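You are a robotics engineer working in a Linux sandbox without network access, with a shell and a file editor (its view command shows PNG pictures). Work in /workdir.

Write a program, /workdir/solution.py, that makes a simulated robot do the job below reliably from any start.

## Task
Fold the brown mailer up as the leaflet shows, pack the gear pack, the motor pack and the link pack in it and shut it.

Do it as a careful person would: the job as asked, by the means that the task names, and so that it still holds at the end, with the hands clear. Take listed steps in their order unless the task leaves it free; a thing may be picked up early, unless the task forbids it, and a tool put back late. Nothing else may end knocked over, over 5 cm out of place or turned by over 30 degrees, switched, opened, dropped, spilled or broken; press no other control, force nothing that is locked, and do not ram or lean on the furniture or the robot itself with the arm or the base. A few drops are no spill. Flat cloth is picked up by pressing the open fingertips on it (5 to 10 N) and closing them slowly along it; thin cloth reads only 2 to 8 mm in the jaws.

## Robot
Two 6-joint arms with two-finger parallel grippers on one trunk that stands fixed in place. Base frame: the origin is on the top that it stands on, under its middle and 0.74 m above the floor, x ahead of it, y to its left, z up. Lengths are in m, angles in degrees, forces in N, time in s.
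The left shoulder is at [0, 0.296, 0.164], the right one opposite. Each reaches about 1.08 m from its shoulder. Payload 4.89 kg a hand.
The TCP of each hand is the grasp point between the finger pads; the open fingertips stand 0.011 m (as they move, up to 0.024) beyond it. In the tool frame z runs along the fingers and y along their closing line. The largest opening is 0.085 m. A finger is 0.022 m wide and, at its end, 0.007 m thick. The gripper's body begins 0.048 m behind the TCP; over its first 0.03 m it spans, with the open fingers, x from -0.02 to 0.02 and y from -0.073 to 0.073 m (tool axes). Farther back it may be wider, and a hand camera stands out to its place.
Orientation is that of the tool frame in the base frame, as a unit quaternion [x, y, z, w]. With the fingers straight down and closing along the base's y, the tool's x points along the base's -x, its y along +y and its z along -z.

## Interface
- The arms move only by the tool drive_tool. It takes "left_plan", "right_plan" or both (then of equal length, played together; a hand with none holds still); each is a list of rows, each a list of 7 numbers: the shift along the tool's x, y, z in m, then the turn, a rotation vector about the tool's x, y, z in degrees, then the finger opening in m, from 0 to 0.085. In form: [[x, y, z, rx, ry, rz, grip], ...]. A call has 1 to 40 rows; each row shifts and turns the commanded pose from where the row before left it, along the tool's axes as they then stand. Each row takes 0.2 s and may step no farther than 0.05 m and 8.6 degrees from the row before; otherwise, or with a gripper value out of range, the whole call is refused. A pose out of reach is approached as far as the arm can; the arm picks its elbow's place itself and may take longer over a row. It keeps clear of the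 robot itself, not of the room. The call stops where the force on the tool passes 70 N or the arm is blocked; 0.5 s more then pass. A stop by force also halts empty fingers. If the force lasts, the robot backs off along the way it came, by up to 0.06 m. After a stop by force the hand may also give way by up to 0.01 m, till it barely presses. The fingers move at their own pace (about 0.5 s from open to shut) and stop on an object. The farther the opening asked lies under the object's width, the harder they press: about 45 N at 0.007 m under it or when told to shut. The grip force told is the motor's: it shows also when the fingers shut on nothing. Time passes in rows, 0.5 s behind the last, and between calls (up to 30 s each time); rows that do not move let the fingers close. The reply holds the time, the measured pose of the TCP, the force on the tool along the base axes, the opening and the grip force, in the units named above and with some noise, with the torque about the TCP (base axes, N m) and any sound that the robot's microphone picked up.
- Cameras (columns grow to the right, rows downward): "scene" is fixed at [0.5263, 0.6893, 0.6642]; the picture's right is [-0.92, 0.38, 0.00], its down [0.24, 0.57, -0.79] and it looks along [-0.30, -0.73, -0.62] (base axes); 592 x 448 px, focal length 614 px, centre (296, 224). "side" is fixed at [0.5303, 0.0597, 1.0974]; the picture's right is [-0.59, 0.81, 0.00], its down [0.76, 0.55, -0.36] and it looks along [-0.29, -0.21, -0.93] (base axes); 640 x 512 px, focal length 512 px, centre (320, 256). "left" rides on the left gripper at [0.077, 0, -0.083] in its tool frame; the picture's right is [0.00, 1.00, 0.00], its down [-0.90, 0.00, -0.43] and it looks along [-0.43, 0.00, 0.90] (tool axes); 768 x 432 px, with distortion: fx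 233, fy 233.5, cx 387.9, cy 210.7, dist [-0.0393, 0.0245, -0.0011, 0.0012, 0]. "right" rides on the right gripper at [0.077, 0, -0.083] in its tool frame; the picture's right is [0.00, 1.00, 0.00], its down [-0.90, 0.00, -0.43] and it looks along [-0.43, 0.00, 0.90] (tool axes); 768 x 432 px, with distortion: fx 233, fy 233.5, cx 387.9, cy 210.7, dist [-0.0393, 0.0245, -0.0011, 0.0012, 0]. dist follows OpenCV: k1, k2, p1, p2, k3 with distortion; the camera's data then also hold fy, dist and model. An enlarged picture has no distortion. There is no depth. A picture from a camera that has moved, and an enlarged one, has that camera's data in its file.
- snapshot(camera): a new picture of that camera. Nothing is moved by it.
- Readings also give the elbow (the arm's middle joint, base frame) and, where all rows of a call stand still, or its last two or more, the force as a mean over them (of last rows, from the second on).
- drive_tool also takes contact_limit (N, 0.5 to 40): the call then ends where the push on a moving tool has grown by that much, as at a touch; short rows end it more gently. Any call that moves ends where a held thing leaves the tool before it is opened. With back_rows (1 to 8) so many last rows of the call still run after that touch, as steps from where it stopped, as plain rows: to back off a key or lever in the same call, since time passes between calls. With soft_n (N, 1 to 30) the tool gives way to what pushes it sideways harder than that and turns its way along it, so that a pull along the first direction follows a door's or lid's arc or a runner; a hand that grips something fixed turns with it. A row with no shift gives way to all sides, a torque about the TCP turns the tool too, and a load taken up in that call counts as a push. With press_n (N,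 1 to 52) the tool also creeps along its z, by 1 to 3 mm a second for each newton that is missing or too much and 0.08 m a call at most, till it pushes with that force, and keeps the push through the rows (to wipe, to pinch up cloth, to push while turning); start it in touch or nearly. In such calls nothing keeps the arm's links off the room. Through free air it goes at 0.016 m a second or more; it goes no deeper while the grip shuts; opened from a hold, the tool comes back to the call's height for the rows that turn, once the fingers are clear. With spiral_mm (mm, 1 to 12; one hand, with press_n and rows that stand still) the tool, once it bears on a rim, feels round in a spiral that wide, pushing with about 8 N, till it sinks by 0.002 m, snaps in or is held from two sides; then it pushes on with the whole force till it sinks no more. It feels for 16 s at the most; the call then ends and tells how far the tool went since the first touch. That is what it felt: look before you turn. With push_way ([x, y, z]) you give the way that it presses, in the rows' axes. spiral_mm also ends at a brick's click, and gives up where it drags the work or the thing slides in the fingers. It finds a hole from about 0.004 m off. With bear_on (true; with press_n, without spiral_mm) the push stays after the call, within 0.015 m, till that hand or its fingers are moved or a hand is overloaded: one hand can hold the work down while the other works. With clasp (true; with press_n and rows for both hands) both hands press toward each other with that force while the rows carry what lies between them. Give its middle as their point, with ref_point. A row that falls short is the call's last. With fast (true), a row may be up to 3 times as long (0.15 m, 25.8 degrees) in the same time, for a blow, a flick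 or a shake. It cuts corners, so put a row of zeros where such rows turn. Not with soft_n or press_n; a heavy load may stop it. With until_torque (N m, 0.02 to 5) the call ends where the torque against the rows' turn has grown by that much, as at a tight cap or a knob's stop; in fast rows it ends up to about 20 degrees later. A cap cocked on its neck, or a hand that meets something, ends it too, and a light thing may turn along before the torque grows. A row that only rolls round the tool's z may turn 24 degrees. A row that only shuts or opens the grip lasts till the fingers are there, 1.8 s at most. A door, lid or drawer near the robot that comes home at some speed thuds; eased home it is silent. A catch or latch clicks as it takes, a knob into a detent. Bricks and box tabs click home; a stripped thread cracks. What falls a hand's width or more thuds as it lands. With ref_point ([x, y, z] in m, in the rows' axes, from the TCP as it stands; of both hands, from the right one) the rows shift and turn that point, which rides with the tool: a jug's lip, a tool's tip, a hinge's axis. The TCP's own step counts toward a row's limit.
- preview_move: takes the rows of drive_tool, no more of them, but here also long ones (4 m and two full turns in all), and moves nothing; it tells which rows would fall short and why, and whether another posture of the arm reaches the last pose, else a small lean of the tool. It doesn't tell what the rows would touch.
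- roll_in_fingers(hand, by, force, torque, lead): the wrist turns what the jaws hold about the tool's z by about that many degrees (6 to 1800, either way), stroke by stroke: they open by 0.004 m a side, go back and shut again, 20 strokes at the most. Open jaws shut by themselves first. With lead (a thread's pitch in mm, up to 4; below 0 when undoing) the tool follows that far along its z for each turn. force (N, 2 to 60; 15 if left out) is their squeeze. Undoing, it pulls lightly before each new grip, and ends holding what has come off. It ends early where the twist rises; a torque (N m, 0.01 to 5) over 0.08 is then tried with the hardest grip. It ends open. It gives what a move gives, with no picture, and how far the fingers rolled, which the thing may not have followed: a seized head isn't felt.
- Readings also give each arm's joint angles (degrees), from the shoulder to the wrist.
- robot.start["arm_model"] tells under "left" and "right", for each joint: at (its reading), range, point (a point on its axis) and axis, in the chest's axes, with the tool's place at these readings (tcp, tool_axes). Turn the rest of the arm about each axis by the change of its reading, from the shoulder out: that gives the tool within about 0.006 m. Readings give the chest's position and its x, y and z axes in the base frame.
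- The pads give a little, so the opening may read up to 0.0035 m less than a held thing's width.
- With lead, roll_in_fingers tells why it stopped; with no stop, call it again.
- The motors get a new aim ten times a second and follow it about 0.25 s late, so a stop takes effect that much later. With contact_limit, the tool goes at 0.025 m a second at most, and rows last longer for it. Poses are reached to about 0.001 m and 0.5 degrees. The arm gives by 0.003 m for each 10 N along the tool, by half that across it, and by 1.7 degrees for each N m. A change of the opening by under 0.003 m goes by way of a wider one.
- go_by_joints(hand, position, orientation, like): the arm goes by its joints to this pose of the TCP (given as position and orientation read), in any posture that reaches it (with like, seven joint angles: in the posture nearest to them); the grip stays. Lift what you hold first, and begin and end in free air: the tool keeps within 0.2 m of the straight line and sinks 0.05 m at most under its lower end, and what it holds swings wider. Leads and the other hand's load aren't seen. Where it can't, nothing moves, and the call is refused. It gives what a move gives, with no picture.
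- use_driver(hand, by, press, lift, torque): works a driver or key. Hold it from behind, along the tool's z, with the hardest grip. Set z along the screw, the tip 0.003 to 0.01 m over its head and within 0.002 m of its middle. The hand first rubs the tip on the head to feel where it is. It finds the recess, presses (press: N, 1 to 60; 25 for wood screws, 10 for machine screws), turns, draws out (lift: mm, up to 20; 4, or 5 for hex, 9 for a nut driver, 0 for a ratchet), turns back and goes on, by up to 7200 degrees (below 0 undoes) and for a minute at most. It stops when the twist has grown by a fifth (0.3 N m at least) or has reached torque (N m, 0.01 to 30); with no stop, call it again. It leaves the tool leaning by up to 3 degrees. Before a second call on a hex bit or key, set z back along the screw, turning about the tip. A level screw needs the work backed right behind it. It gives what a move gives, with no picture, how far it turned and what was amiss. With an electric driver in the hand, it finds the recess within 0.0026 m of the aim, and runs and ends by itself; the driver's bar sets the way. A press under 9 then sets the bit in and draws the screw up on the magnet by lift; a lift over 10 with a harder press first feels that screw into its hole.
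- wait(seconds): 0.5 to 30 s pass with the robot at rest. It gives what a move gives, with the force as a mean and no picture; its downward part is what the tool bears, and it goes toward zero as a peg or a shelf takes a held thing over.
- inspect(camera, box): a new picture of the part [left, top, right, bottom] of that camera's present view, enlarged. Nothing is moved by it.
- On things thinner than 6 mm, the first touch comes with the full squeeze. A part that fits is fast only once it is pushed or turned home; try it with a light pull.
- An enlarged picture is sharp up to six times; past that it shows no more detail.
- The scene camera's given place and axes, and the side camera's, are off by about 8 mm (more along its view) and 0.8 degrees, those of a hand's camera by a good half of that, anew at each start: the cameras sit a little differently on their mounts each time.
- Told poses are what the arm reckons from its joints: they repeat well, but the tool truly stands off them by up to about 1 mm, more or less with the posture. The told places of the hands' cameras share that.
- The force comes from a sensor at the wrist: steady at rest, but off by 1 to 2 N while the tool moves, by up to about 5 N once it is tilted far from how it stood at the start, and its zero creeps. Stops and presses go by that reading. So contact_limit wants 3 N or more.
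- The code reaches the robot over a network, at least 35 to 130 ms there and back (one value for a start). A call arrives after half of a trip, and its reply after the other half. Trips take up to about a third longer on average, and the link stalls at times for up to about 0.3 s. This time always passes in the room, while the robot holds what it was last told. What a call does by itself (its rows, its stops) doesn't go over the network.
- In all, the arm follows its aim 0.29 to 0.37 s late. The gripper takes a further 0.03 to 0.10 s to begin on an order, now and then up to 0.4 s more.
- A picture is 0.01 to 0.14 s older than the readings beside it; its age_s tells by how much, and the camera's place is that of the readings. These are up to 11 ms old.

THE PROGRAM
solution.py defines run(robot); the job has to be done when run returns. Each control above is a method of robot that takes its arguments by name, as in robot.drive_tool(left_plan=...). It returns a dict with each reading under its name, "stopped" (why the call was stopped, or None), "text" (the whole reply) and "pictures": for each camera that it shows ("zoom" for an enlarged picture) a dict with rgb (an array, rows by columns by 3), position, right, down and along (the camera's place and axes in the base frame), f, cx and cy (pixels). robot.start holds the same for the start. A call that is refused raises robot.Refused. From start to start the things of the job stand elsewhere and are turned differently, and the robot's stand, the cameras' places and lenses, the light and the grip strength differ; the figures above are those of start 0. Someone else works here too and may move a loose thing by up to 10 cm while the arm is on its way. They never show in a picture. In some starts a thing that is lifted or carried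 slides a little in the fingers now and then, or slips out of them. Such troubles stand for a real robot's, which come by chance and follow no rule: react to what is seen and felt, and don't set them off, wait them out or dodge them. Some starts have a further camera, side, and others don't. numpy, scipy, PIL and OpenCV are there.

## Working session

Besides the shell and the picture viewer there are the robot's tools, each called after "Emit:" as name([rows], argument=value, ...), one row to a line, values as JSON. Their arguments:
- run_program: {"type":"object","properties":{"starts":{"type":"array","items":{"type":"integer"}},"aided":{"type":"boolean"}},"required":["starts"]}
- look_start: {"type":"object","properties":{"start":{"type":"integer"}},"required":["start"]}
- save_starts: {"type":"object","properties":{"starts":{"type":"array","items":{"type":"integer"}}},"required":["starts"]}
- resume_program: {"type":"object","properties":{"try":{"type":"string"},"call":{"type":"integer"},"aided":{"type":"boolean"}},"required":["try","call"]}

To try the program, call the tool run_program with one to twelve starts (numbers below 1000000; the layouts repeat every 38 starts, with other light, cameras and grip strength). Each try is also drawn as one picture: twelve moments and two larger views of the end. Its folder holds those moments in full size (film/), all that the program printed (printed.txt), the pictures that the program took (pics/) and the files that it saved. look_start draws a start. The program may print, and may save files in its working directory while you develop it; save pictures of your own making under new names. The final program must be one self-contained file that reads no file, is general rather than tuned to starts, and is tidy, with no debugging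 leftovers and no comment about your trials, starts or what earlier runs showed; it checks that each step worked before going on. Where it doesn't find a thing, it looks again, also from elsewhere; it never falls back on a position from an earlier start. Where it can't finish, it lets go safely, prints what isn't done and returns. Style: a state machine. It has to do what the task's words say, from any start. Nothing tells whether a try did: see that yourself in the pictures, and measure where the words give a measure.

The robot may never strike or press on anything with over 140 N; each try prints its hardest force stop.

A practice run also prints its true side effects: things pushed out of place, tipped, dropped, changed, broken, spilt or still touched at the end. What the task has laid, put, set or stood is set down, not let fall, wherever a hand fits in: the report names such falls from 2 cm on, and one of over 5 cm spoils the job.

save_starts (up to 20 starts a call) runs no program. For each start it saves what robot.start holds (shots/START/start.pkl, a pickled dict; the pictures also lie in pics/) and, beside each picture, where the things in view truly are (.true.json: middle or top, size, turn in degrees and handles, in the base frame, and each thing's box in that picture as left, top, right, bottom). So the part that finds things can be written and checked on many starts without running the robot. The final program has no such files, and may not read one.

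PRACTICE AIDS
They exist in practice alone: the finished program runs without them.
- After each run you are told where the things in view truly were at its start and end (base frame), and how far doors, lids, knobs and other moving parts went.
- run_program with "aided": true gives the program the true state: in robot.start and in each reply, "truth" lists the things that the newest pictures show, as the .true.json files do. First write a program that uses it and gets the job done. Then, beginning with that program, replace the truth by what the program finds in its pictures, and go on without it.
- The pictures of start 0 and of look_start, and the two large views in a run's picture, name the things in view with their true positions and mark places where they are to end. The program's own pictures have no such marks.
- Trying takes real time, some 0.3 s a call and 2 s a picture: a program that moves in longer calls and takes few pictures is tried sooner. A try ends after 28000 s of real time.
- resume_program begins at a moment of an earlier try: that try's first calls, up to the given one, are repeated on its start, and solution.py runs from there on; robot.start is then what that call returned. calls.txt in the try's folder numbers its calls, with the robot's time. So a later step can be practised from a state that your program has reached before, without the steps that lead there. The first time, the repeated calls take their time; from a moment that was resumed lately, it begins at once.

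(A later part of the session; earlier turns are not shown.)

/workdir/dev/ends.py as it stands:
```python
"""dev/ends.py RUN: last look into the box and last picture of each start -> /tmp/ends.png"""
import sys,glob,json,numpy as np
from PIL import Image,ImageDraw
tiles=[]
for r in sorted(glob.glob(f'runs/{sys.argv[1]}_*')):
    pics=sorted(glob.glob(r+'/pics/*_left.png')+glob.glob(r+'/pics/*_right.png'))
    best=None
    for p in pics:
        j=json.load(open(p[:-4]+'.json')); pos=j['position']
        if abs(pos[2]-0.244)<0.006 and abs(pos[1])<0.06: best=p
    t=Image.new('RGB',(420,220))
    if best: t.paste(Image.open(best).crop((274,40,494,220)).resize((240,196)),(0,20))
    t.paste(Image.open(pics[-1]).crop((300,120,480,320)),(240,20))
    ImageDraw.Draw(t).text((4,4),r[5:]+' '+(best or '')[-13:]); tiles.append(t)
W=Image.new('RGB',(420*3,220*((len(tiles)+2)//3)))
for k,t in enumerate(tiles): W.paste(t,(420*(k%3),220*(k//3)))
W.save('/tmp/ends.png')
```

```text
truly, parts that move: brown mailer left front ear turns from 90 (shut) to 0 (open) degrees: -0 at the start, -75.9 to 150.5 on the way, 89.6 at the end; brown mailer front wall turns from 90 (shut) to 0 (open) degrees: 0 at the start, 0 to 160.7 on the way, 90.2 at the end; brown mailer left outer wall turns from 90 (shut) to 0 (open) degrees: 0 at the start, -0.1 to 90.4 on the way, 89.6 at the end; brown mailer left wall top turns from 90 (shut) to 0 (open) degrees: 0 at the start, 0 to 92.8 on the way, 92.3 at the end; brown mailer right front ear turns from 90 (shut) to 0 (open) degrees: -0 at the start, -75.9 to 150.2 on the way, 89.6 at the end; brown mailer left inner wall turns from 90 (shut) to 0 (open) degrees: 0 at the start, 0 to 109.5 on the way, 87.2 at the end; brown mailer right inner wall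 turns from 90 (shut) to 0 (open) degrees: 0 at the start, -0.4 to 120.6 on the way, 91.5 at the end; brown mailer right wall top turns from 90 (shut) to 0 (open) degrees: 0 at the start, 0 to 89.1 on the way, 87.9 at the end
The mailer is folded, packed and shut.

start 504: the program ran to its end; ended at 633 s after 316 calls; force stops 0; side effects: none; picture: runs/062_start504/film.png
truly, at the start (base frame, m): brown mailer middle [0.306, -0.012, 0.002], turned 106.0 degrees; gear pack middle [0.273, -0.391, 0.008], turned 79.0 degrees; brown mailer inside top [0.303, -0.013, 0.003], turned 106.0 degrees; motor pack middle [0.407, 0.303, 0.009], turned -172.0 degrees; link pack middle [0.095, 0.156, 0.008], turned -160.0 degrees; brown mailer right front ear middle [0.367, 0.146, 0.002], turned to -0.0 degrees (shut 90.0, open 0.0); brown mailer right inner wall middle [0.245, 0.204, 0.002], turned to 0.0 degrees (shut 90.0, open 0.0); brown mailer right wall top middle [0.256, 0.166, 0.002], turned to 0.0 degrees (shut 90.0, open 0.0); brown mailer front wall middle [0.405, 0.016, 0.002], turned to 0.0 degrees (shut 90.0, open 0.0); brown mailer right outer wall middle [0.267, 0.128, 0.002], turned to -0.0 degrees (shut 90.0, open 0.0); brown mailer left front ear middle [0.441, -0.114, 0.002], turned to -0.0 degrees (shut 90.0, open 0.0); brown mailer left inner wall middle [0.368, -0.227, 0.002], turned to 0.0 degrees (shut 90.0, open 0.0); brown mailer left wall top middle [0.357, -0.189, 0.002], turned to 0.0 degrees (shut 90.0, open 0.0); brown mailer left outer wall middle [0.346, -0.151, 0.002], turned to 0.0 degrees (shut 90.0, open 0.0)
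truly, at the end (base frame, m): brown mailer middle [0.325, 0.001, 0.002], turned -87.0 degrees; gear pack middle [0.331, -0.052, 0.011], turned 3.0 degrees; brown mailer inside top [0.329, 0.001, 0.003], turned -87.0 degrees; motor pack middle [0.327, 0.059, 0.012], turned -178.0 degrees; link pack middle [0.328, 0.002, 0.011], turned 2.0 degrees; brown mailer left wall top middle [0.32, 0.106, 0.074], turned to 94.1 degrees (shut 90.0, open 0.0); brown mailer right wall top middle [0.331, -0.105, 0.074], turned to 92.5 degrees (shut 90.0, open 0.0); brown mailer left lid wing middle [0.321, 0.096, 0.046], turned to 93.4 degrees (shut 90.0, open 0.0); brown mailer right lid wing middle [0.331, -0.096, 0.046], turned to 90.7 degrees (shut 90.0, open 0.0); brown mailer left outer wall middle [0.32, 0.109, 0.038], turned to 89.7 degrees (shut 90.0, open 0.0); brown mailer right front ear middle [0.295, -0.106, 0.037], turned to 89.6 degrees (shut 90.0, open 0.0); brown mailer right outer wall middle [0.331, -0.108, 0.038], turned to 89.6 degrees (shut 90.0, open 0.0); brown mailer left front ear middle [0.284, 0.104, 0.037], turned to 89.6 degrees (shut 90.0, open 0.0); brown mailer left inner wall middle [0.32, 0.102, 0.038], turned to 85.4 degrees (shut 90.0, open 0.0); brown mailer right inner wall middle [0.331, -0.101, 0.038], turned to 86.9 degrees (shut 90.0, open 0.0); brown mailer left back ear middle [0.356, 0.107, 0.037], turned to 89.6 degrees (shut 90.0, open 0.0)
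truly, parts that move: brown mailer right front ear turns from 90 (shut) to 0 (open) degrees: -0 at the start, -76.3 to 149.5 on the way, 89.6 at the end; brown mailer right inner wall turns from 90 (shut) to 0 (open) degrees: 0 at the start, -0.7 to 121.3 on the way, 86.9 at the end; brown mailer right wall top turns from 90 (shut) to 0 (open) degrees: 0 at the start, 0 to 93.8 on the way, 92.5 at the end; brown mailer front wall turns from 90 (shut) to 0 (open) degrees: 0 at the start, 0 to 160.8 on the way, 89.9 at the end; brown mailer right outer wall turns from 90 (shut) to 0 (open) degrees: -0 at the start, -0.1 to 90.4 on the way, 89.6 at the end; brown mailer left front ear turns from 90 (shut) to 0 (open) degrees: -0 at the start, -76.3 to 150.5 on the way, 89.6 at the end; brown mailer left inner wall turns from 90 (shut) to 0 (open) degrees: 0 at the start, -0.3 to 109.9 on the way, 85.4 at the end; brown mailer left wall top turns from 90 (shut) to 0 (open) degrees: 0 at the start, 0 to 96.4 on the way, 94.1 at the end
The mailer is folded, packed and shut.

start 506: the program ran to its end; ended at 646 s after 331 calls; force stops 0; side effects: none; picture: runs/062_start506/film.png
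truly, at the start (base frame, m): brown mailer middle [0.272, 0.007, 0.002], turned 92.0 degrees; gear pack middle [0.137, -0.243, 0.008], turned -147.0 degrees; brown mailer inside top [0.268, 0.007, 0.003], turned 92.0 degrees; motor pack middle [0.397, 0.288, 0.009], turned -121.0 degrees; link pack middle [0.144, 0.25, 0.008], turned 166.0 degrees; brown mailer left front ear middle [0.379, -0.124, 0.002], turned to -0.0 degrees (shut 90.0, open 0.0); brown mailer front wall middle [0.375, 0.011, 0.002], turned to 0.0 degrees (shut 90.0, open 0.0); brown mailer right front ear middle [0.369, 0.146, 0.002], turned to -0.0 degrees (shut 90.0, open 0.0); brown mailer left outer wall middle [0.278, -0.138, 0.002], turned to 0.0 degrees (shut 90.0, open 0.0); brown mailer left wall top middle [0.279, -0.178, 0.002], turned to 0.0 degrees (shut 90.0, open 0.0); brown mailer right inner wall middle [0.264, 0.231, 0.002], turned to 0.0 degrees (shut 90.0, open 0.0); brown mailer left inner wall middle [0.28, -0.217, 0.002], turned to 0.0 degrees (shut 90.0, open 0.0)
truly, at the end (base frame, m): brown mailer middle [0.325, -0.005, 0.002], turned -87.0 degrees; gear pack middle [0.332, -0.057, 0.011], turned 2.0 degrees; brown mailer inside top [0.329, -0.004, 0.003], turned -87.0 degrees; motor pack middle [0.328, 0.054, 0.012], turned 2.0 degrees; link pack middle [0.33, 0.0, 0.011], turned -177.0 degrees; brown mailer right wall top middle [0.329, -0.11, 0.075], turned to 88.9 degrees (shut 90.0, open 0.0); brown mailer left wall top middle [0.32, 0.101, 0.074], turned to 92.9 degrees (shut 90.0, open 0.0); brown mailer right lid wing middle [0.33, -0.1, 0.046], turned to 92.1 degrees (shut 90.0, open 0.0); brown mailer left lid wing middle [0.322, 0.092, 0.046],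 turned to 91.9 degrees (shut 90.0, open 0.0); brown mailer right front ear middle [0.293, -0.111, 0.037], turned to 89.6 degrees (shut 90.0, open 0.0); brown mailer left outer wall middle [0.32, 0.104, 0.038], turned to 89.6 degrees (shut 90.0, open 0.0); brown mailer right outer wall middle [0.329, -0.113, 0.038], turned to 89.6 degrees (shut 90.0, open 0.0); brown mailer left front ear middle [0.284, 0.099, 0.037], turned to 89.6 degrees (shut 90.0, open 0.0); brown mailer right inner wall middle [0.329, -0.106, 0.039], turned to 90.5 degrees (shut 90.0, open 0.0); brown mailer left inner wall middle [0.32, 0.097, 0.038], turned to 86.5 degrees (shut 90.0, open 0.0); brown mailer left back ear middle [0.356, 0.102, 0.037], turned to 89.6 degrees (shut 90.0, open 0.0)
truly, parts that move: brown mailer left front ear turns from 90 (shut) to 0 (open) degrees: -0 at the start, -76.7 to 151 on the way, 89.6 at the end; brown mailer front wall turns from 90 (shut) to 0 (open) degrees: 0 at the start, 0 to 160.9 on the way, 90.4 at the end; brown mailer right front ear turns from 90 (shut) to 0 (open) degrees: -0 at the start, -76.7 to 149.8 on the way, 89.6 at the end; brown mailer left outer wall turns from 90 (shut) to 0 (open) degrees: 0 at the start, -0.1 to 90.4 on the way, 89.6 at the end; brown mailer left wall top turns from 90 (shut) to 0 (open) degrees: 0 at the start, 0 to 93.5 on the way, 92.9 at the end; brown mailer right inner wall turns from 90 (shut) to 0 (open) degrees: 0 at the start, -0.8 to 120 on the way, 90.5 at the end; brown mailer left inner wall turns from 90 (shut) to 0 (open) degrees: 0 at the start, -0.8 to 109.7 on the way, 86.5 at the end; brown mailer right wall top turns from 90 (shut) to 0 (open) degrees: 0 at the start, 0 to 90.1 on the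 way, 88.9 at the end
The mailer is folded, packed and shut.

start 508: the program ran to its end; ended at 617 s after 322 calls; force stops 0; side effects: none; picture: runs/062_start508/film.png
truly, at the start (base frame, m): brown mailer middle [0.279, -0.125, 0.002], turned 98.0 degrees; gear pack middle [0.328, -0.473, 0.008], turned 110.0 degrees; brown mailer inside top [0.275, -0.126, 0.003], turned 98.0 degrees; motor pack middle [0.368, 0.306, 0.009], turned 29.0 degrees; link pack middle [0.105, 0.211, 0.008], turned -30.0 degrees; brown mailer left front ear middle [0.398, -0.245, 0.002], turned to -0.0 degrees (shut 90.0, open 0.0); brown mailer left inner wall middle [0.309, -0.347, 0.002], turned to 0.0 degrees (shut 90.0, open 0.0); brown mailer left wall top middle [0.304, -0.308, 0.002], turned to 0.0 degrees (shut 90.0, open 0.0); brown mailer left outer wall middle [0.298, -0.269, 0.002], turned to 0.0 degrees (shut 90.0, open 0.0); brown mailer right front ear middle [0.362, 0.022, 0.002], turned to -0.0 degrees (shut 90.0, open 0.0); brown mailer front wall middle [0.381, -0.111, 0.002], turned to 0.0 degrees (shut 90.0, open 0.0)
truly, at the end (base frame, m): brown mailer middle [0.318, 0.005, 0.002], turned -88.0 degrees; gear pack middle [0.326, -0.048, 0.011], turned 2.0 degrees; brown mailer inside top [0.322, 0.005, 0.003], turned -88.0 degrees; motor pack middle [0.32, 0.063, 0.012], turned -178.0 degrees; link pack middle [0.322, 0.006, 0.011], turned 2.0 degrees; brown mailer left wall top middle [0.315, 0.11, 0.074], turned to 91.9 degrees (shut 90.0, open 0.0); brown mailer right wall top middle [0.321, -0.101, 0.075], turned to 87.5 degrees (shut 90.0, open 0.0); brown mailer left lid wing middle [0.317, 0.101, 0.045],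 turned to 91.7 degrees (shut 90.0, open 0.0); brown mailer left outer wall middle [0.315, 0.113, 0.038], turned to 89.6 degrees (shut 90.0, open 0.0); brown mailer right lid wing middle [0.323, -0.091, 0.045], turned to 93.2 degrees (shut 90.0, open 0.0); brown mailer left front ear middle [0.279, 0.109, 0.036], turned to 89.6 degrees (shut 90.0, open 0.0); brown mailer right front ear middle [0.285, -0.102, 0.036], turned to 89.6 degrees (shut 90.0, open 0.0); brown mailer right outer wall middle [0.321, -0.104, 0.038], turned to 89.6 degrees (shut 90.0, open 0.0); brown mailer left inner wall middle [0.315, 0.106, 0.038], turned to 87.5 degrees (shut 90.0, open 0.0); brown mailer right inner wall middle [0.321, -0.097, 0.039], turned to 91.9 degrees (shut 90.0, open 0.0); brown mailer left back ear middle [0.352, 0.111, 0.037], turned to 89.6 degrees (shut 90.0, open 0.0)
truly, parts that move: brown mailer left front ear turns from 90 (shut) to 0 (open) degrees: -0 at the start, -76.8 to 150.9 on the way, 89.6 at the end; brown mailer left inner wall turns from 90 (shut) to 0 (open) degrees: 0 at the start, -0.4 to 109.5 on the way, 87.5 at the end; brown mailer left wall top turns from 90 (shut) to 0 (open) degrees: 0 at the start, 0 to 92.2 on the way, 91.9 at the end; brown mailer left outer wall turns from 90 (shut) to 0 (open) degrees: 0 at the start, -0.1 to 90.5 on the way, 89.6 at the end; brown mailer right front ear turns from 90 (shut) to 0 (open) degrees: -0 at the start, -76.8 to 149.9 on the way, 89.6 at the end; brown mailer front wall turns from 90 (shut) to 0 (open) degrees: 0 at the start, 0 to 161 on the way, 90.5 at the end; brown mailer right inner wall turns from 90 (shut) to 0 (open) degrees: 0 at the start, -0.7 to 120.5 on the way, 91.9 at the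 end; brown mailer left back ear turns from 90 (shut) to 0 (open) degrees: 0 at the start, -78 to 146.2 on the way, 89.6 at the end
Trouble with packing the gear pack: the fingers did not close on the gear pack
The mailer is folded, packed and shut.

start 511: the program ran to its end; ended at 666 s after 330 calls; force stops 0; side effects: none; picture: runs/062_start511/film.png
truly, at the start (base frame, m): brown mailer middle [0.267, -0.07, 0.002], turned 104.0 degrees; gear pack middle [0.196, -0.377, 0.008], turned 84.0 degrees; brown mailer inside top [0.263, -0.071, 0.003], turned 104.0 degrees; motor pack middle [0.082, 0.261, 0.009], turned -170.0 degrees; link pack middle [0.299, 0.257, 0.008], turned -12.0 degrees; brown mailer left front ear middle [0.398, -0.177, 0.002], turned to -0.0 degrees (shut 90.0, open 0.0); brown mailer left inner wall middle [0.321, -0.287, 0.002], turned to 0.0 degrees (shut 90.0, open 0.0); brown mailer left wall top middle [0.311, -0.249, 0.002], turned to 0.0 degrees (shut 90.0, open 0.0); brown mailer left outer wall middle [0.302, -0.211, 0.002], turned to 0.0 degrees (shut 90.0, open 0.0); brown mailer right front ear middle [0.334, 0.086, 0.002], turned to -0.0 degrees (shut 90.0, open 0.0); brown mailer front wall middle [0.367, -0.045, 0.002], turned to 0.0 degrees (shut 90.0, open 0.0); brown mailer left back ear middle [0.201, -0.225, 0.002], turned to 0.0 degrees (shut 90.0, open 0.0); brown mailer right wall top middle [0.223, 0.11, 0.002], turned to 0.0 degrees (shut 90.0, open 0.0); brown mailer right outer wall middle [0.232, 0.071, 0.002], turned to -0.0 degrees (shut 90.0, open 0.0); brown mailer right inner wall middle [0.214, 0.148, 0.002], turned to 0.0 degrees (shut 90.0, open 0.0)
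truly, at the end (base frame, m): brown mailer middle [0.326, -0.002, 0.002], turned -89.0 degrees; gear pack middle [0.332, -0.055, 0.011], turned -180.0 degrees; brown mailer inside top [0.33, -0.002, 0.003], turned -89.0 degrees; motor pack middle [0.331, 0.056, 0.012], turned -179.0 degrees; link pack middle [0.333, 0.001, 0.011], turned 0.0 degrees; brown mailer right wall top middle [0.327, -0.107, 0.075], turned to 88.2 degrees (shut 90.0, open 0.0); brown mailer left wall top middle [0.325, 0.103, 0.074], turned to 92.2 degrees (shut 90.0, open 0.0); brown mailer right lid wing middle [0.329, -0.097, 0.046], turned to 94.0 degrees (shut 90.0, open 0.0); brown mailer left lid wing middle [0.328, 0.094, 0.046], turned to 92.1 degrees (shut 90.0, open 0.0); brown mailer right outer wall middle [0.327, -0.11, 0.038], turned to 89.6 degrees (shut 90.0, open 0.0); brown mailer right front ear middle [0.291, -0.107, 0.036], turned to 89.6 degrees (shut 90.0, open 0.0); brown mailer left outer wall middle [0.325, 0.107, 0.038], turned to 89.6 degrees (shut 90.0, open 0.0); brown mailer left front ear middle [0.29, 0.103, 0.036], turned to 89.6 degrees (shut 90.0, open 0.0); brown mailer right inner wall middle [0.327, -0.103, 0.039], turned to 91.2 degrees (shut 90.0, open 0.0); brown mailer left inner wall middle [0.325, 0.1, 0.038], turned to 87.2 degrees (shut 90.0, open 0.0); brown mailer right back ear middle [0.364, -0.107, 0.037], turned to 89.6 degrees (shut 90.0, open 0.0)
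truly, parts that move: brown mailer left front ear turns from 90 (shut) to 0 (open) degrees: -0 at the start, -75.6 to 149.5 on the way, 89.6 at the end; brown mailer left inner wall turns from 90 (shut) to 0 (open) degrees: 0 at the start, -0.9 to 109.2 on the way, 87.2 at the end; brown mailer left wall top turns from 90 (shut) to 0 (open) degrees: 0 at the start, 0 to 93 on the way, 92.2 at the end; brown mailer left outer wall turns from 90 (shut) to 0 (open) degrees: 0 at the start, -0.1 to 90.4 on the way, 89.6 at the end; brown mailer right front ear turns from 90 (shut) to 0 (open) degrees: -0 at the start, -75.6 to 150.3 on the way, 89.6 at the end; brown mailer front wall turns from 90 (shut) to 0 (open) degrees: 0 at the start, 0 to 160.6 on the way, 90.9 at the end; brown mailer left back ear turns from 90 (shut) to 0 (open) degrees: 0 at the start, -77.9 to 148.2 on the way, 89.6 at the end; brown mailer right wall top turns from 90 (shut) to 0 (open) degrees: 0 at the start, 0 to 89.4 on the way, 88.2 at the end
The mailer is folded, packed and shut.

start 513: the program ran to its end; ended at 595 s after 300 calls; force stops 0; side effects: none; picture: runs/062_start513/film.png
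truly, at the start (base frame, m): brown mailer middle [0.294, 0.0, 0.002], turned 101.0 degrees; gear pack middle [0.261, -0.406, 0.008], turned 73.0 degrees; brown mailer inside top [0.29, -0.001, 0.003], turned 101.0 degrees; motor pack middle [0.108, 0.204, 0.009], turned 45.0 degrees; link pack middle [0.272, 0.443, 0.008], turned 160.0 degrees; brown mailer left front ear middle [0.42, -0.113, 0.002], turned to -0.0 degrees (shut 90.0, open 0.0); brown mailer front wall middle [0.395, 0.02, 0.002], turned to 0.0 degrees (shut 90.0, open 0.0); brown mailer right front ear middle [0.368, 0.152, 0.002], turned to -0.0 degrees (shut 90.0, open 0.0); brown mailer left outer wall middle [0.322, -0.143, 0.002], turned to 0.0 degrees (shut 90.0, open 0.0); brown mailer left wall top middle [0.33, -0.182, 0.002], turned to 0.0 degrees (shut 90.0, open 0.0); brown mailer left inner wall middle [0.338, -0.22, 0.002], turned to 0.0 degrees (shut 90.0, open 0.0); brown mailer right inner wall middle [0.251, 0.22, 0.002], turned to 0.0 degrees (shut 90.0, open 0.0); brown mailer right wall top middle [0.258, 0.181, 0.002], turned to 0.0 degrees (shut 90.0, open 0.0); brown mailer right outer wall middle [0.266, 0.142, 0.002], turned to -0.0 degrees (shut 90.0, open 0.0)
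truly, at the end (base frame, m): brown mailer middle [0.33, -0.002, 0.002], turned -88.0 degrees; gear pack middle [0.334, -0.056, 0.011], turned -178.0 degrees; brown mailer inside top [0.334, -0.002, 0.003], turned -88.0 degrees; motor pack middle [0.333, 0.056, 0.012], turned -180.0 degrees; link pack middle [0.333, 0.0, 0.011], turned -178.0 degrees; brown mailer right wall top middle [0.333, -0.107, 0.075], turned to 89.0 degrees (shut 90.0, open 0.0); brown mailer left wall top middle [0.327, 0.103, 0.074], turned to 92.3 degrees (shut 90.0, open 0.0); brown mailer right lid wing middle [0.334, -0.098, 0.046], turned to 91.6 degrees (shut 90.0, open 0.0); brown mailer left lid wing middle [0.329, 0.094, 0.046], turned to 92.3 degrees (shut 90.0, open 0.0); brown mailer right front ear middle [0.297, -0.108, 0.036], turned to 89.6 degrees (shut 90.0, open 0.0); brown mailer right outer wall middle [0.333, -0.11, 0.038], turned to 89.6 degrees (shut 90.0, open 0.0); brown mailer left outer wall middle [0.327, 0.107, 0.038], turned to 89.6 degrees (shut 90.0, open 0.0); brown mailer right inner wall middle [0.333, -0.103, 0.039], turned to 90.4 degrees (shut 90.0, open 0.0); brown mailer left front ear middle [0.291, 0.102, 0.036], turned to 89.6 degrees (shut 90.0, open 0.0); brown mailer left inner wall middle [0.327, 0.1, 0.038], turned to 87.1 degrees (shut 90.0, open 0.0); brown mailer left back ear middle [0.364, 0.104, 0.037], turned to 89.6 degrees (shut 90.0, open 0.0)
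truly, parts that move: brown mailer left front ear turns from 90 (shut) to 0 (open) degrees: -0 at the start, -76.3 to 150.2 on the way, 89.6 at the end; brown mailer front wall turns from 90 (shut) to 0 (open) degrees: 0 at the start, 0 to 160.8 on the way, 90.5 at the end; brown mailer right front ear turns from 90 (shut) to 0 (open) degrees: -0 at the start, -76.3 to 149.8 on the way, 89.6 at the end; brown mailer left outer wall turns from 90 (shut) to 0 (open) degrees: 0 at the start, -0.1 to 90.4 on the way, 89.6 at the end; brown mailer left wall top turns from 90 (shut) to 0 (open) degrees: 0 at the start, 0 to 93.5 on the way, 92.3 at the end; brown mailer left inner wall turns from 90 (shut) to 0 (open) degrees: 0 at the start, -0.8 to 110.5 on the way, 87.1 at the end; brown mailer right inner wall turns from 90 (shut) to 0 (open) degrees: 0 at the start, -0.4 to 119.7 on the way, 90.4 at the end; brown mailer right wall top turns from 90 (shut) to 0 (open) degrees: 0 at the start, 0 to 89.9 on the way, 89 at the end
The mailer is folded, packed and shut.

start 515: the program ran to its end; ended at 615 s after 322 calls; force stops 0; side effects: none; picture: runs/062_start515/film.png
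truly, at the start (base frame, m): brown mailer middle [0.262, -0.062, 0.002], turned 63.0 degrees; gear pack middle [0.272, -0.416, 0.008], turned 109.0 degrees; brown mailer inside top [0.259, -0.061, 0.003], turned 63.0 degrees; motor pack middle [0.267, 0.245, 0.009], turned 112.0 degrees; link pack middle [0.225, 0.354, 0.008], turned 3.0 degrees; brown mailer right inner wall middle [0.364, 0.137, 0.002], turned to 0.0 degrees (shut 90.0, open 0.0); brown mailer right wall top middle [0.346, 0.102, 0.002], turned to 0.0 degrees (shut 90.0, open 0.0); brown mailer right front ear middle [0.414, 0.012, 0.002], turned to -0.0 degrees (shut 90.0, open 0.0); brown mailer right outer wall middle [0.328, 0.067, 0.002], turned to -0.0 degrees (shut 90.0, open 0.0); brown mailer right back ear middle [0.233, 0.104, 0.002], turned to 0.0 degrees (shut 90.0, open 0.0); brown mailer front wall middle [0.354, -0.109, 0.002], turned to 0.0 degrees (shut 90.0, open 0.0)
truly, at the end (base frame, m): brown mailer middle [0.324, 0.0, 0.002], turned -89.0 degrees; gear pack middle [0.329, -0.051, 0.011], turned 0.0 degrees; brown mailer inside top [0.328, 0.0, 0.003], turned -89.0 degrees; motor pack middle [0.327, 0.058, 0.012], turned -180.0 degrees; link pack middle [0.331, 0.003, 0.011], turned -179.0 degrees; brown mailer right wall top middle [0.325, -0.105, 0.074], turned to 91.0 degrees (shut 90.0, open 0.0); brown mailer left wall top middle [0.322, 0.105, 0.074], turned to 94.3 degrees (shut 90.0, open 0.0); brown mailer right lid wing middle [0.327, -0.096, 0.046], turned to 92.2 degrees (shut 90.0, open 0.0); brown mailer left lid wing middle [0.325, 0.097, 0.046], turned to 91.1 degrees (shut 90.0, open 0.0); brown mailer right outer wall middle [0.325, -0.108, 0.038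], turned to 89.6 degrees (shut 90.0, open 0.0); brown mailer right front ear middle [0.29, -0.105, 0.036], turned to 89.6 degrees (shut 90.0, open 0.0); brown mailer left outer wall middle [0.322, 0.109, 0.038], turned to 89.7 degrees (shut 90.0, open 0.0); brown mailer left front ear middle [0.287, 0.105, 0.036], turned to 89.6 degrees (shut 90.0, open 0.0); brown mailer right inner wall middle [0.325, -0.101, 0.038], turned to 88.4 degrees (shut 90.0, open 0.0); brown mailer left inner wall middle [0.323, 0.102, 0.038], turned to 85.2 degrees (shut 90.0, open 0.0); brown mailer right back ear middle [0.362, -0.104, 0.037], turned to 89.6 degrees (shut 90.0, open 0.0)
truly, parts that move: brown mailer right inner wall turns from 90 (shut) to 0 (open) degrees: 0 at the start, -1 to 120.4 on the way, 88.4 at the end; brown mailer right wall top turns from 90 (shut) to 0 (open) degrees: 0 at the start, 0 to 92.2 on the way, 91 at the end; brown mailer right front ear turns from 90 (shut) to 0 (open) degrees: -0 at the start, -76.5 to 148.6 on the way, 89.6 at the end; brown mailer right outer wall turns from 90 (shut) to 0 (open) degrees: -0 at the start, -0.1 to 90.4 on the way, 89.6 at the end; brown mailer right back ear turns from 90 (shut) to 0 (open) degrees: 0 at the start, -77.7 to 147.4 on the way, 89.6 at the end; brown mailer front wall turns from 90 (shut) to 0 (open) degrees: 0 at the start, 0 to 160.9 on the way, 91 at the end; brown mailer left front ear turns from 90 (shut) to 0 (open) degrees: -0 at the start, -76.5 to 149.5 on the way, 89.6 at the end; brown mailer left outer wall turns from 90 (shut) to 0 (open) degrees: 0 at the start, -0.1 to 90.3 on the way, 89.7 at the end
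Trouble with raising the front wall: the fingers did not close on the motor pack
The mailer is folded, packed and shut.

start 517: the program ran to its end; ended at 646 s after 326 calls; force stops 0; side effects: none; picture: runs/062_start517/film.png
truly, at the start (base frame, m): brown mailer middle [0.318, -0.01, 0.002], turned 109.0 degrees; gear pack middle [0.264, -0.379, 0.008], turned -116.0 degrees; brown mailer inside top [0.314, -0.012, 0.003], turned 109.0 degrees; motor pack middle [0.406, 0.272, 0.009], turned 96.0 degrees; link pack middle [0.228, 0.337, 0.008], turned 18.0 degrees; brown mailer right front ear middle [0.37, 0.15, 0.002], turned to -0.0 degrees (shut 90.0, open 0.0); brown mailer left front ear middle [0.458, -0.105, 0.002], turned to -0.0 degrees (shut 90.0, open 0.0); brown mailer left inner wall middle [0.39, -0.222, 0.002], turned to 0.0 degrees (shut 90.0, open 0.0); brown mailer left wall top middle [0.378, -0.185, 0.002], turned to 0.0 degrees (shut 90.0, open 0.0); brown mailer left outer wall middle [0.365, -0.147, 0.002], turned to 0.0 degrees (shut 90.0, open 0.0); brown mailer front wall middle [0.415, 0.023, 0.002], turned to 0.0 degrees (shut 90.0, open 0.0); brown mailer right wall top middle [0.257, 0.165, 0.002], turned to 0.0 degrees (shut 90.0, open 0.0); brown mailer right inner wall middle [0.245, 0.202, 0.002], turned to 0.0 degrees (shut 90.0, open 0.0); brown mailer right outer wall middle [0.27, 0.127, 0.002], turned to -0.0 degrees (shut 90.0, open 0.0); brown mailer left back ear middle [0.265, -0.171, 0.002], turned to 0.0 degrees (shut 90.0, open 0.0)
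truly, at the end (base frame, m): brown mailer middle [0.327, 0.0, 0.002], turned -88.0 degrees; gear pack middle [0.334, -0.052, 0.011], turned -178.0 degrees; brown mailer inside top [0.331, 0.0, 0.003], turned -88.0 degrees; motor pack middle [0.328, 0.059, 0.012], turned -178.0 degrees; link pack middle [0.331, 0.004, 0.011], turned 2.0 degrees; brown mailer left wall top middle [0.322, 0.105, 0.074], turned to 92.6 degrees (shut 90.0, open 0.0); brown mailer right wall top middle [0.331, -0.105, 0.075], turned to 89.3 degrees (shut 90.0, open 0.0); brown mailer left lid wing middle [0.324, 0.096, 0.046], turned to 91.3 degrees (shut 90.0, open 0.0); brown mailer left outer wall middle [0.322, 0.108, 0.038], turned to 89.6 degrees (shut 90.0, open 0.0); brown mailer right lid wing middle [0.332, -0.096, 0.046], turned to 92.9 degrees (shut 90.0, open 0.0); brown mailer right front ear middle [0.295, -0.107, 0.036], turned to 89.6 degrees (shut 90.0, open 0.0); brown mailer left front ear middle [0.286, 0.103, 0.036], turned to 89.6 degrees (shut 90.0, open 0.0); brown mailer right outer wall middle [0.331, -0.109, 0.038], turned to 89.6 degrees (shut 90.0, open 0.0); brown mailer left inner wall middle [0.322, 0.101, 0.038], turned to 86.9 degrees (shut 90.0, open 0.0); brown mailer right inner wall middle [0.331, -0.101, 0.039], turned to 90.2 degrees (shut 90.0, open 0.0); brown mailer left back ear middle [0.359, 0.106, 0.037], turned to 89.6 degrees (shut 90.0, open 0.0)
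truly, parts that move: brown mailer right front ear turns from 90 (shut) to 0 (open) degrees: -0 at the start, -76.6 to 149.7 on the way, 89.6 at the end; brown mailer left front ear turns from 90 (shut) to 0 (open) degrees: -0 at the start, -76.6 to 150.1 on the way, 89.6 at the end; brown mailer left inner wall turns from 90 (shut) to 0 (open) degrees: 0 at the start, -0.9 to 109.5 on the way, 86.9 at the end; brown mailer left wall top turns from 90 (shut) to 0 (open) degrees: 0 at the start, 0 to 93.2 on the way, 92.6 at the end; brown mailer left outer wall turns from 90 (shut) to 0 (open) degrees: 0 at the start, -0.2 to 90.4 on the way, 89.6 at the end; brown mailer front wall turns from 90 (shut) to 0 (open) degrees: 0 at the start, 0 to 160.9 on the way, 90.8 at the end; brown mailer right wall top turns from 90 (shut) to 0 (open) degrees: 0 at the start, 0 to 90.2 on the way, 89.3 at the end; brown mailer right inner wall turns from 90 (shut) to 0 (open) degrees: 0 at the start, -0.4 to 120.9 on the way, 90.2 at the end
The mailer is folded, packed and shut.

start 519: the program ran to its end; ended at 631 s after 313 calls; force stops 0; side effects: none; picture: runs/062_start519/film.png
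truly, at the start (base frame, m): brown mailer middle [0.343, -0.021, 0.002], turned 108.0 degrees; gear pack middle [0.205, -0.382, 0.008], turned -91.0 degrees; brown mailer inside top [0.339, -0.022, 0.003], turned 108.0 degrees; motor pack middle [0.341, 0.294, 0.009], turned 34.0 degrees; link pack middle [0.084, 0.172, 0.008], turned 151.0 degrees; brown mailer left inner wall middle [0.412, -0.235, 0.002], turned to 0.0 degrees (shut 90.0, open 0.0); brown mailer left front ear middle [0.481, -0.119, 0.002], turned to -0.0 degrees (shut 90.0, open 0.0); brown mailer left wall top middle [0.4, -0.197, 0.002], turned to 0.0 degrees (shut 90.0, open 0.0); brown mailer left outer wall middle [0.387, -0.159, 0.002], turned to 0.0 degrees (shut 90.0, open 0.0); brown mailer right front ear middle [0.399, 0.139, 0.002], turned to -0.0 degrees (shut 90.0, open 0.0); brown mailer front wall middle [0.441, 0.01, 0.002], turned to 0.0 degrees (shut 90.0, open 0.0); brown mailer left back ear middle [0.287, -0.181, 0.002], turned to 0.0 degrees (shut 90.0, open 0.0)
truly, at the end (base frame, m): brown mailer middle [0.326, 0.002, 0.002], turned -93.0 degrees; gear pack middle [0.326, -0.051, 0.011], turned 177.0 degrees; brown mailer inside top [0.33, 0.002, 0.003], turned -93.0 degrees; motor pack middle [0.334, 0.061, 0.012], turned 177.0 degrees; link pack middle [0.328, 0.004, 0.011], turned 177.0 degrees; brown mailer right wall top middle [0.322, -0.103, 0.074], turned to 93.2 degrees (shut 90.0, open 0.0); brown mailer left wall top middle [0.331, 0.107, 0.074], turned to 93.5 degrees (shut 90.0, open 0.0); brown mailer right lid wing middle [0.324, -0.093, 0.046], turned to 92.7 degrees (shut 90.0, open 0.0); brown mailer left lid wing middle [0.332, 0.099, 0.046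], turned to 90.9 degrees (shut 90.0, open 0.0); brown mailer right outer wall middle [0.321, -0.106, 0.038], turned to 89.6 degrees (shut 90.0, open 0.0); brown mailer left front ear middle [0.295, 0.109, 0.036], turned to 89.6 degrees (shut 90.0, open 0.0); brown mailer left outer wall middle [0.331, 0.111, 0.038], turned to 89.6 degrees (shut 90.0, open 0.0); brown mailer right front ear middle [0.286, -0.101, 0.036], turned to 89.6 degrees (shut 90.0, open 0.0); brown mailer right inner wall middle [0.322, -0.099, 0.038], turned to 86.2 degrees (shut 90.0, open 0.0); brown mailer left inner wall middle [0.331, 0.104, 0.038], turned to 85.9 degrees (shut 90.0, open 0.0); brown mailer right back ear middle [0.358, -0.104, 0.037], turned to 89.6 degrees (shut 90.0, open 0.0)
truly, parts that move: brown mailer left inner wall turns from 90 (shut) to 0 (open) degrees: 0 at the start, -0.8 to 110.3 on the way, 85.9 at the end; brown mailer left front ear turns from 90 (shut) to 0 (open) degrees: -0 at the start, -77 to 149.6 on the way, 89.6 at the end; brown mailer left wall top turns from 90 (shut) to 0 (open) degrees: 0 at the start, 0 to 98.7 on the way, 93.5 at the end; brown mailer left outer wall turns from 90 (shut) to 0 (open) degrees: 0 at the start, -0.1 to 90.4 on the way, 89.6 at the end; brown mailer right front ear turns from 90 (shut) to 0 (open) degrees: -0 at the start, -77 to 150.3 on the way, 89.6 at the end; brown mailer front wall turns from 90 (shut) to 0 (open) degrees: 0 at the start, 0 to 161 on the way, 90.7 at the end; brown mailer left back ear turns from 90 (shut) to 0 (open) degrees: 0 at the start, -78.1 to 148.7 on the way, 89.6 at the end; brown mailer right inner wall turns from 90 (shut) to 0 (open) degrees: 0 at the start, -0.6 to 120.2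 on the way, 86.2 at the end
The mailer is folded, packed and shut.

start 548: the program ran to its end; ended at 806 s after 441 calls; force stops 0; side effects: none; picture: runs/062_start548/film.png
truly, at the start (base frame, m): brown mailer middle [0.14, 0.007, 0.002], turned -86.0 degrees; gear pack middle [0.207, 0.366, 0.008], turned -22.0 degrees; brown mailer inside top [0.144, 0.007, 0.003], turned -86.0 degrees; motor pack middle [0.241, -0.38, 0.009], turned 120.0 degrees; link pack middle [0.309, -0.278, 0.008], turned 72.0 degrees; leaflet middle [0.573, -0.04, 0.133], turned -88.0 degrees; brown mailer tuck flap middle [0.441, 0.026, 0.002], turned to -0.0 degrees (shut 90.0, open 0.0); brown mailer lid middle [0.344, 0.02, 0.002], turned to 0.0 degrees (shut 90.0, open 0.0); brown mailer left lid wing middle [0.336, 0.144, 0.002], turned to 0.0 degrees (shut 90.0, open 0.0); brown mailer right lid wing middle [0.352, -0.104, 0.002], turned to 0.0 degrees (shut 90.0, open 0.0)
truly, at the end (base frame, m): brown mailer middle [0.327, 0.005, 0.002], turned -89.0 degrees; motor pack middle [0.327, 0.063, 0.012], turned -178.0 degrees; link pack middle [0.327, 0.01, 0.011], turned -178.0 degrees; brown mailer left wall top middle [0.324, 0.11, 0.074], turned to 94.1 degrees (shut 90.0, open 0.0); brown mailer right wall top middle [0.329, -0.1, 0.074], turned to 92.8 degrees (shut 90.0, open 0.0); brown mailer left lid wing middle [0.326, 0.101, 0.046], turned to 92.1 degrees (shut 90.0, open 0.0); brown mailer left outer wall middle [0.324, 0.113, 0.038], turned to 89.6 degrees (shut 90.0, open 0.0); brown mailer right lid wing middle [0.33, -0.092, 0.046], turned to 91.0 degrees (shut 90.0, open 0.0); brown mailer left inner wall middle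 [0.324, 0.106, 0.038], turned to 85.4 degrees (shut 90.0, open 0.0); brown mailer right front ear middle [0.293, -0.101, 0.037], turned to 89.6 degrees (shut 90.0, open 0.0); brown mailer right outer wall middle [0.329, -0.104, 0.038], turned to 89.6 degrees (shut 90.0, open 0.0); brown mailer right inner wall middle [0.329, -0.096, 0.038], turned to 86.6 degrees (shut 90.0, open 0.0); brown mailer left back ear middle [0.36, 0.111, 0.037], turned to 89.6 degrees (shut 90.0, open 0.0); brown mailer lid middle [0.328, 0.005, 0.073], turned to 90.9 degrees (shut 90.0, open 0.0); brown mailer tuck flap middle [0.263, 0.003, 0.039], turned to 88.8 degrees (shut 90.0, open 0.0); brown mailer front wall middle [0.26, 0.003, 0.038], turned to 90.2 degrees (shut 90.0, open 0.0)
truly, parts that move: brown mailer tuck flap turns from 90 (shut) to 0 (open) degrees: -0 at the start, -0 to 115.7 on the way, 88.8 at the end; brown mailer lid turns from 90 (shut) to 0 (open) degrees: 0 at the start, -83.8 to 90.9 on the way, 90.9 at the end; brown mailer left lid wing turns from 90 (shut) to 0 (open) degrees: 0 at the start, -0.3 to 159.7 on the way, 92.1 at the end; brown mailer right lid wing turns from 90 (shut) to 0 (open) degrees: 0 at the start, -0.8 to 157.8 on the way, 91 at the end; brown mailer right back ear turns from 90 (shut) to 0 (open) degrees: 0 at the start, -78 to 147.5 on the way, 89.6 at the end; brown mailer left back ear turns from 90 (shut) to 0 (open) degrees: 0 at the start, -78 to 147 on the way, 89.6 at the end; brown mailer right inner wall turns from 90 (shut) to 0 (open) degrees: 0 at the start, -0.5 to 120.4 on the way, 86.6 at the end; brown mailer right wall top turns from 90 (shut) to 0 (open) degrees: 0 at the start, 0 to 94 on the way, 92.8 at the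 end
Trouble with raising the front wall: the fingers did not close on the link pack
The mailer is folded, packed and shut.
```

```bash
cd /workdir && python3 dev/ends.py 062; cat runs/062_start499/printed.txt; grep -n -i "stop" runs/062_start499/calls.txt | grep -v "as much as was asked" | head; tail -40 runs/062_start499/calls.txt | cut -c1-260
```

```text
Trouble with packing the link pack: the fingers did not close on the link pack
Trouble with tucking the lid in: stopped in row 6 (right hand): the force on the tool passed its limit at 76 N (the readings are from after the stop); the commanded pose is now the measured one
The mailer is folded, packed and shut.
315 605.6 s drive_tool
316 609.5 s drive_tool
317 609.5 s snapshot
318 609.6 s snapshot
319 611.8 s drive_tool
320 613.6 s drive_tool
321 615.2 s drive_tool
322 617.8 s drive_tool
323 619.1 s drive_tool
324 620.5 s drive_tool
325 622.1 s drive_tool
326 626.5 s drive_tool
327 628.4 s drive_tool
328 630.2 s drive_tool
329 634.8 s drive_tool
330 639.8 s drive_tool
331 641.1 s drive_tool
332 643.4 s drive_tool
333 645.2 s drive_tool
334 647.8 s drive_tool
335 649.1 s drive_tool
336 650.3 s drive_tool
337 652.1 s drive_tool
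338 653.3 s drive_tool
339 655.0 s drive_tool
340 657.3 s drive_tool
341 657.4 s snapshot
342 657.5 s snapshot
343 659.9 s drive_tool
344 661.7 s drive_tool
345 663.2 s drive_tool
346 666.2 s drive_tool
347 672.0 s drive_tool
348 678.4 s drive_tool
349 679.6 s drive_tool
350 682.1 s drive_tool
351 683.5 s drive_tool
352 685.9 s drive_tool
353 686.0 s snapshot
354 686.1 s snapshot
```

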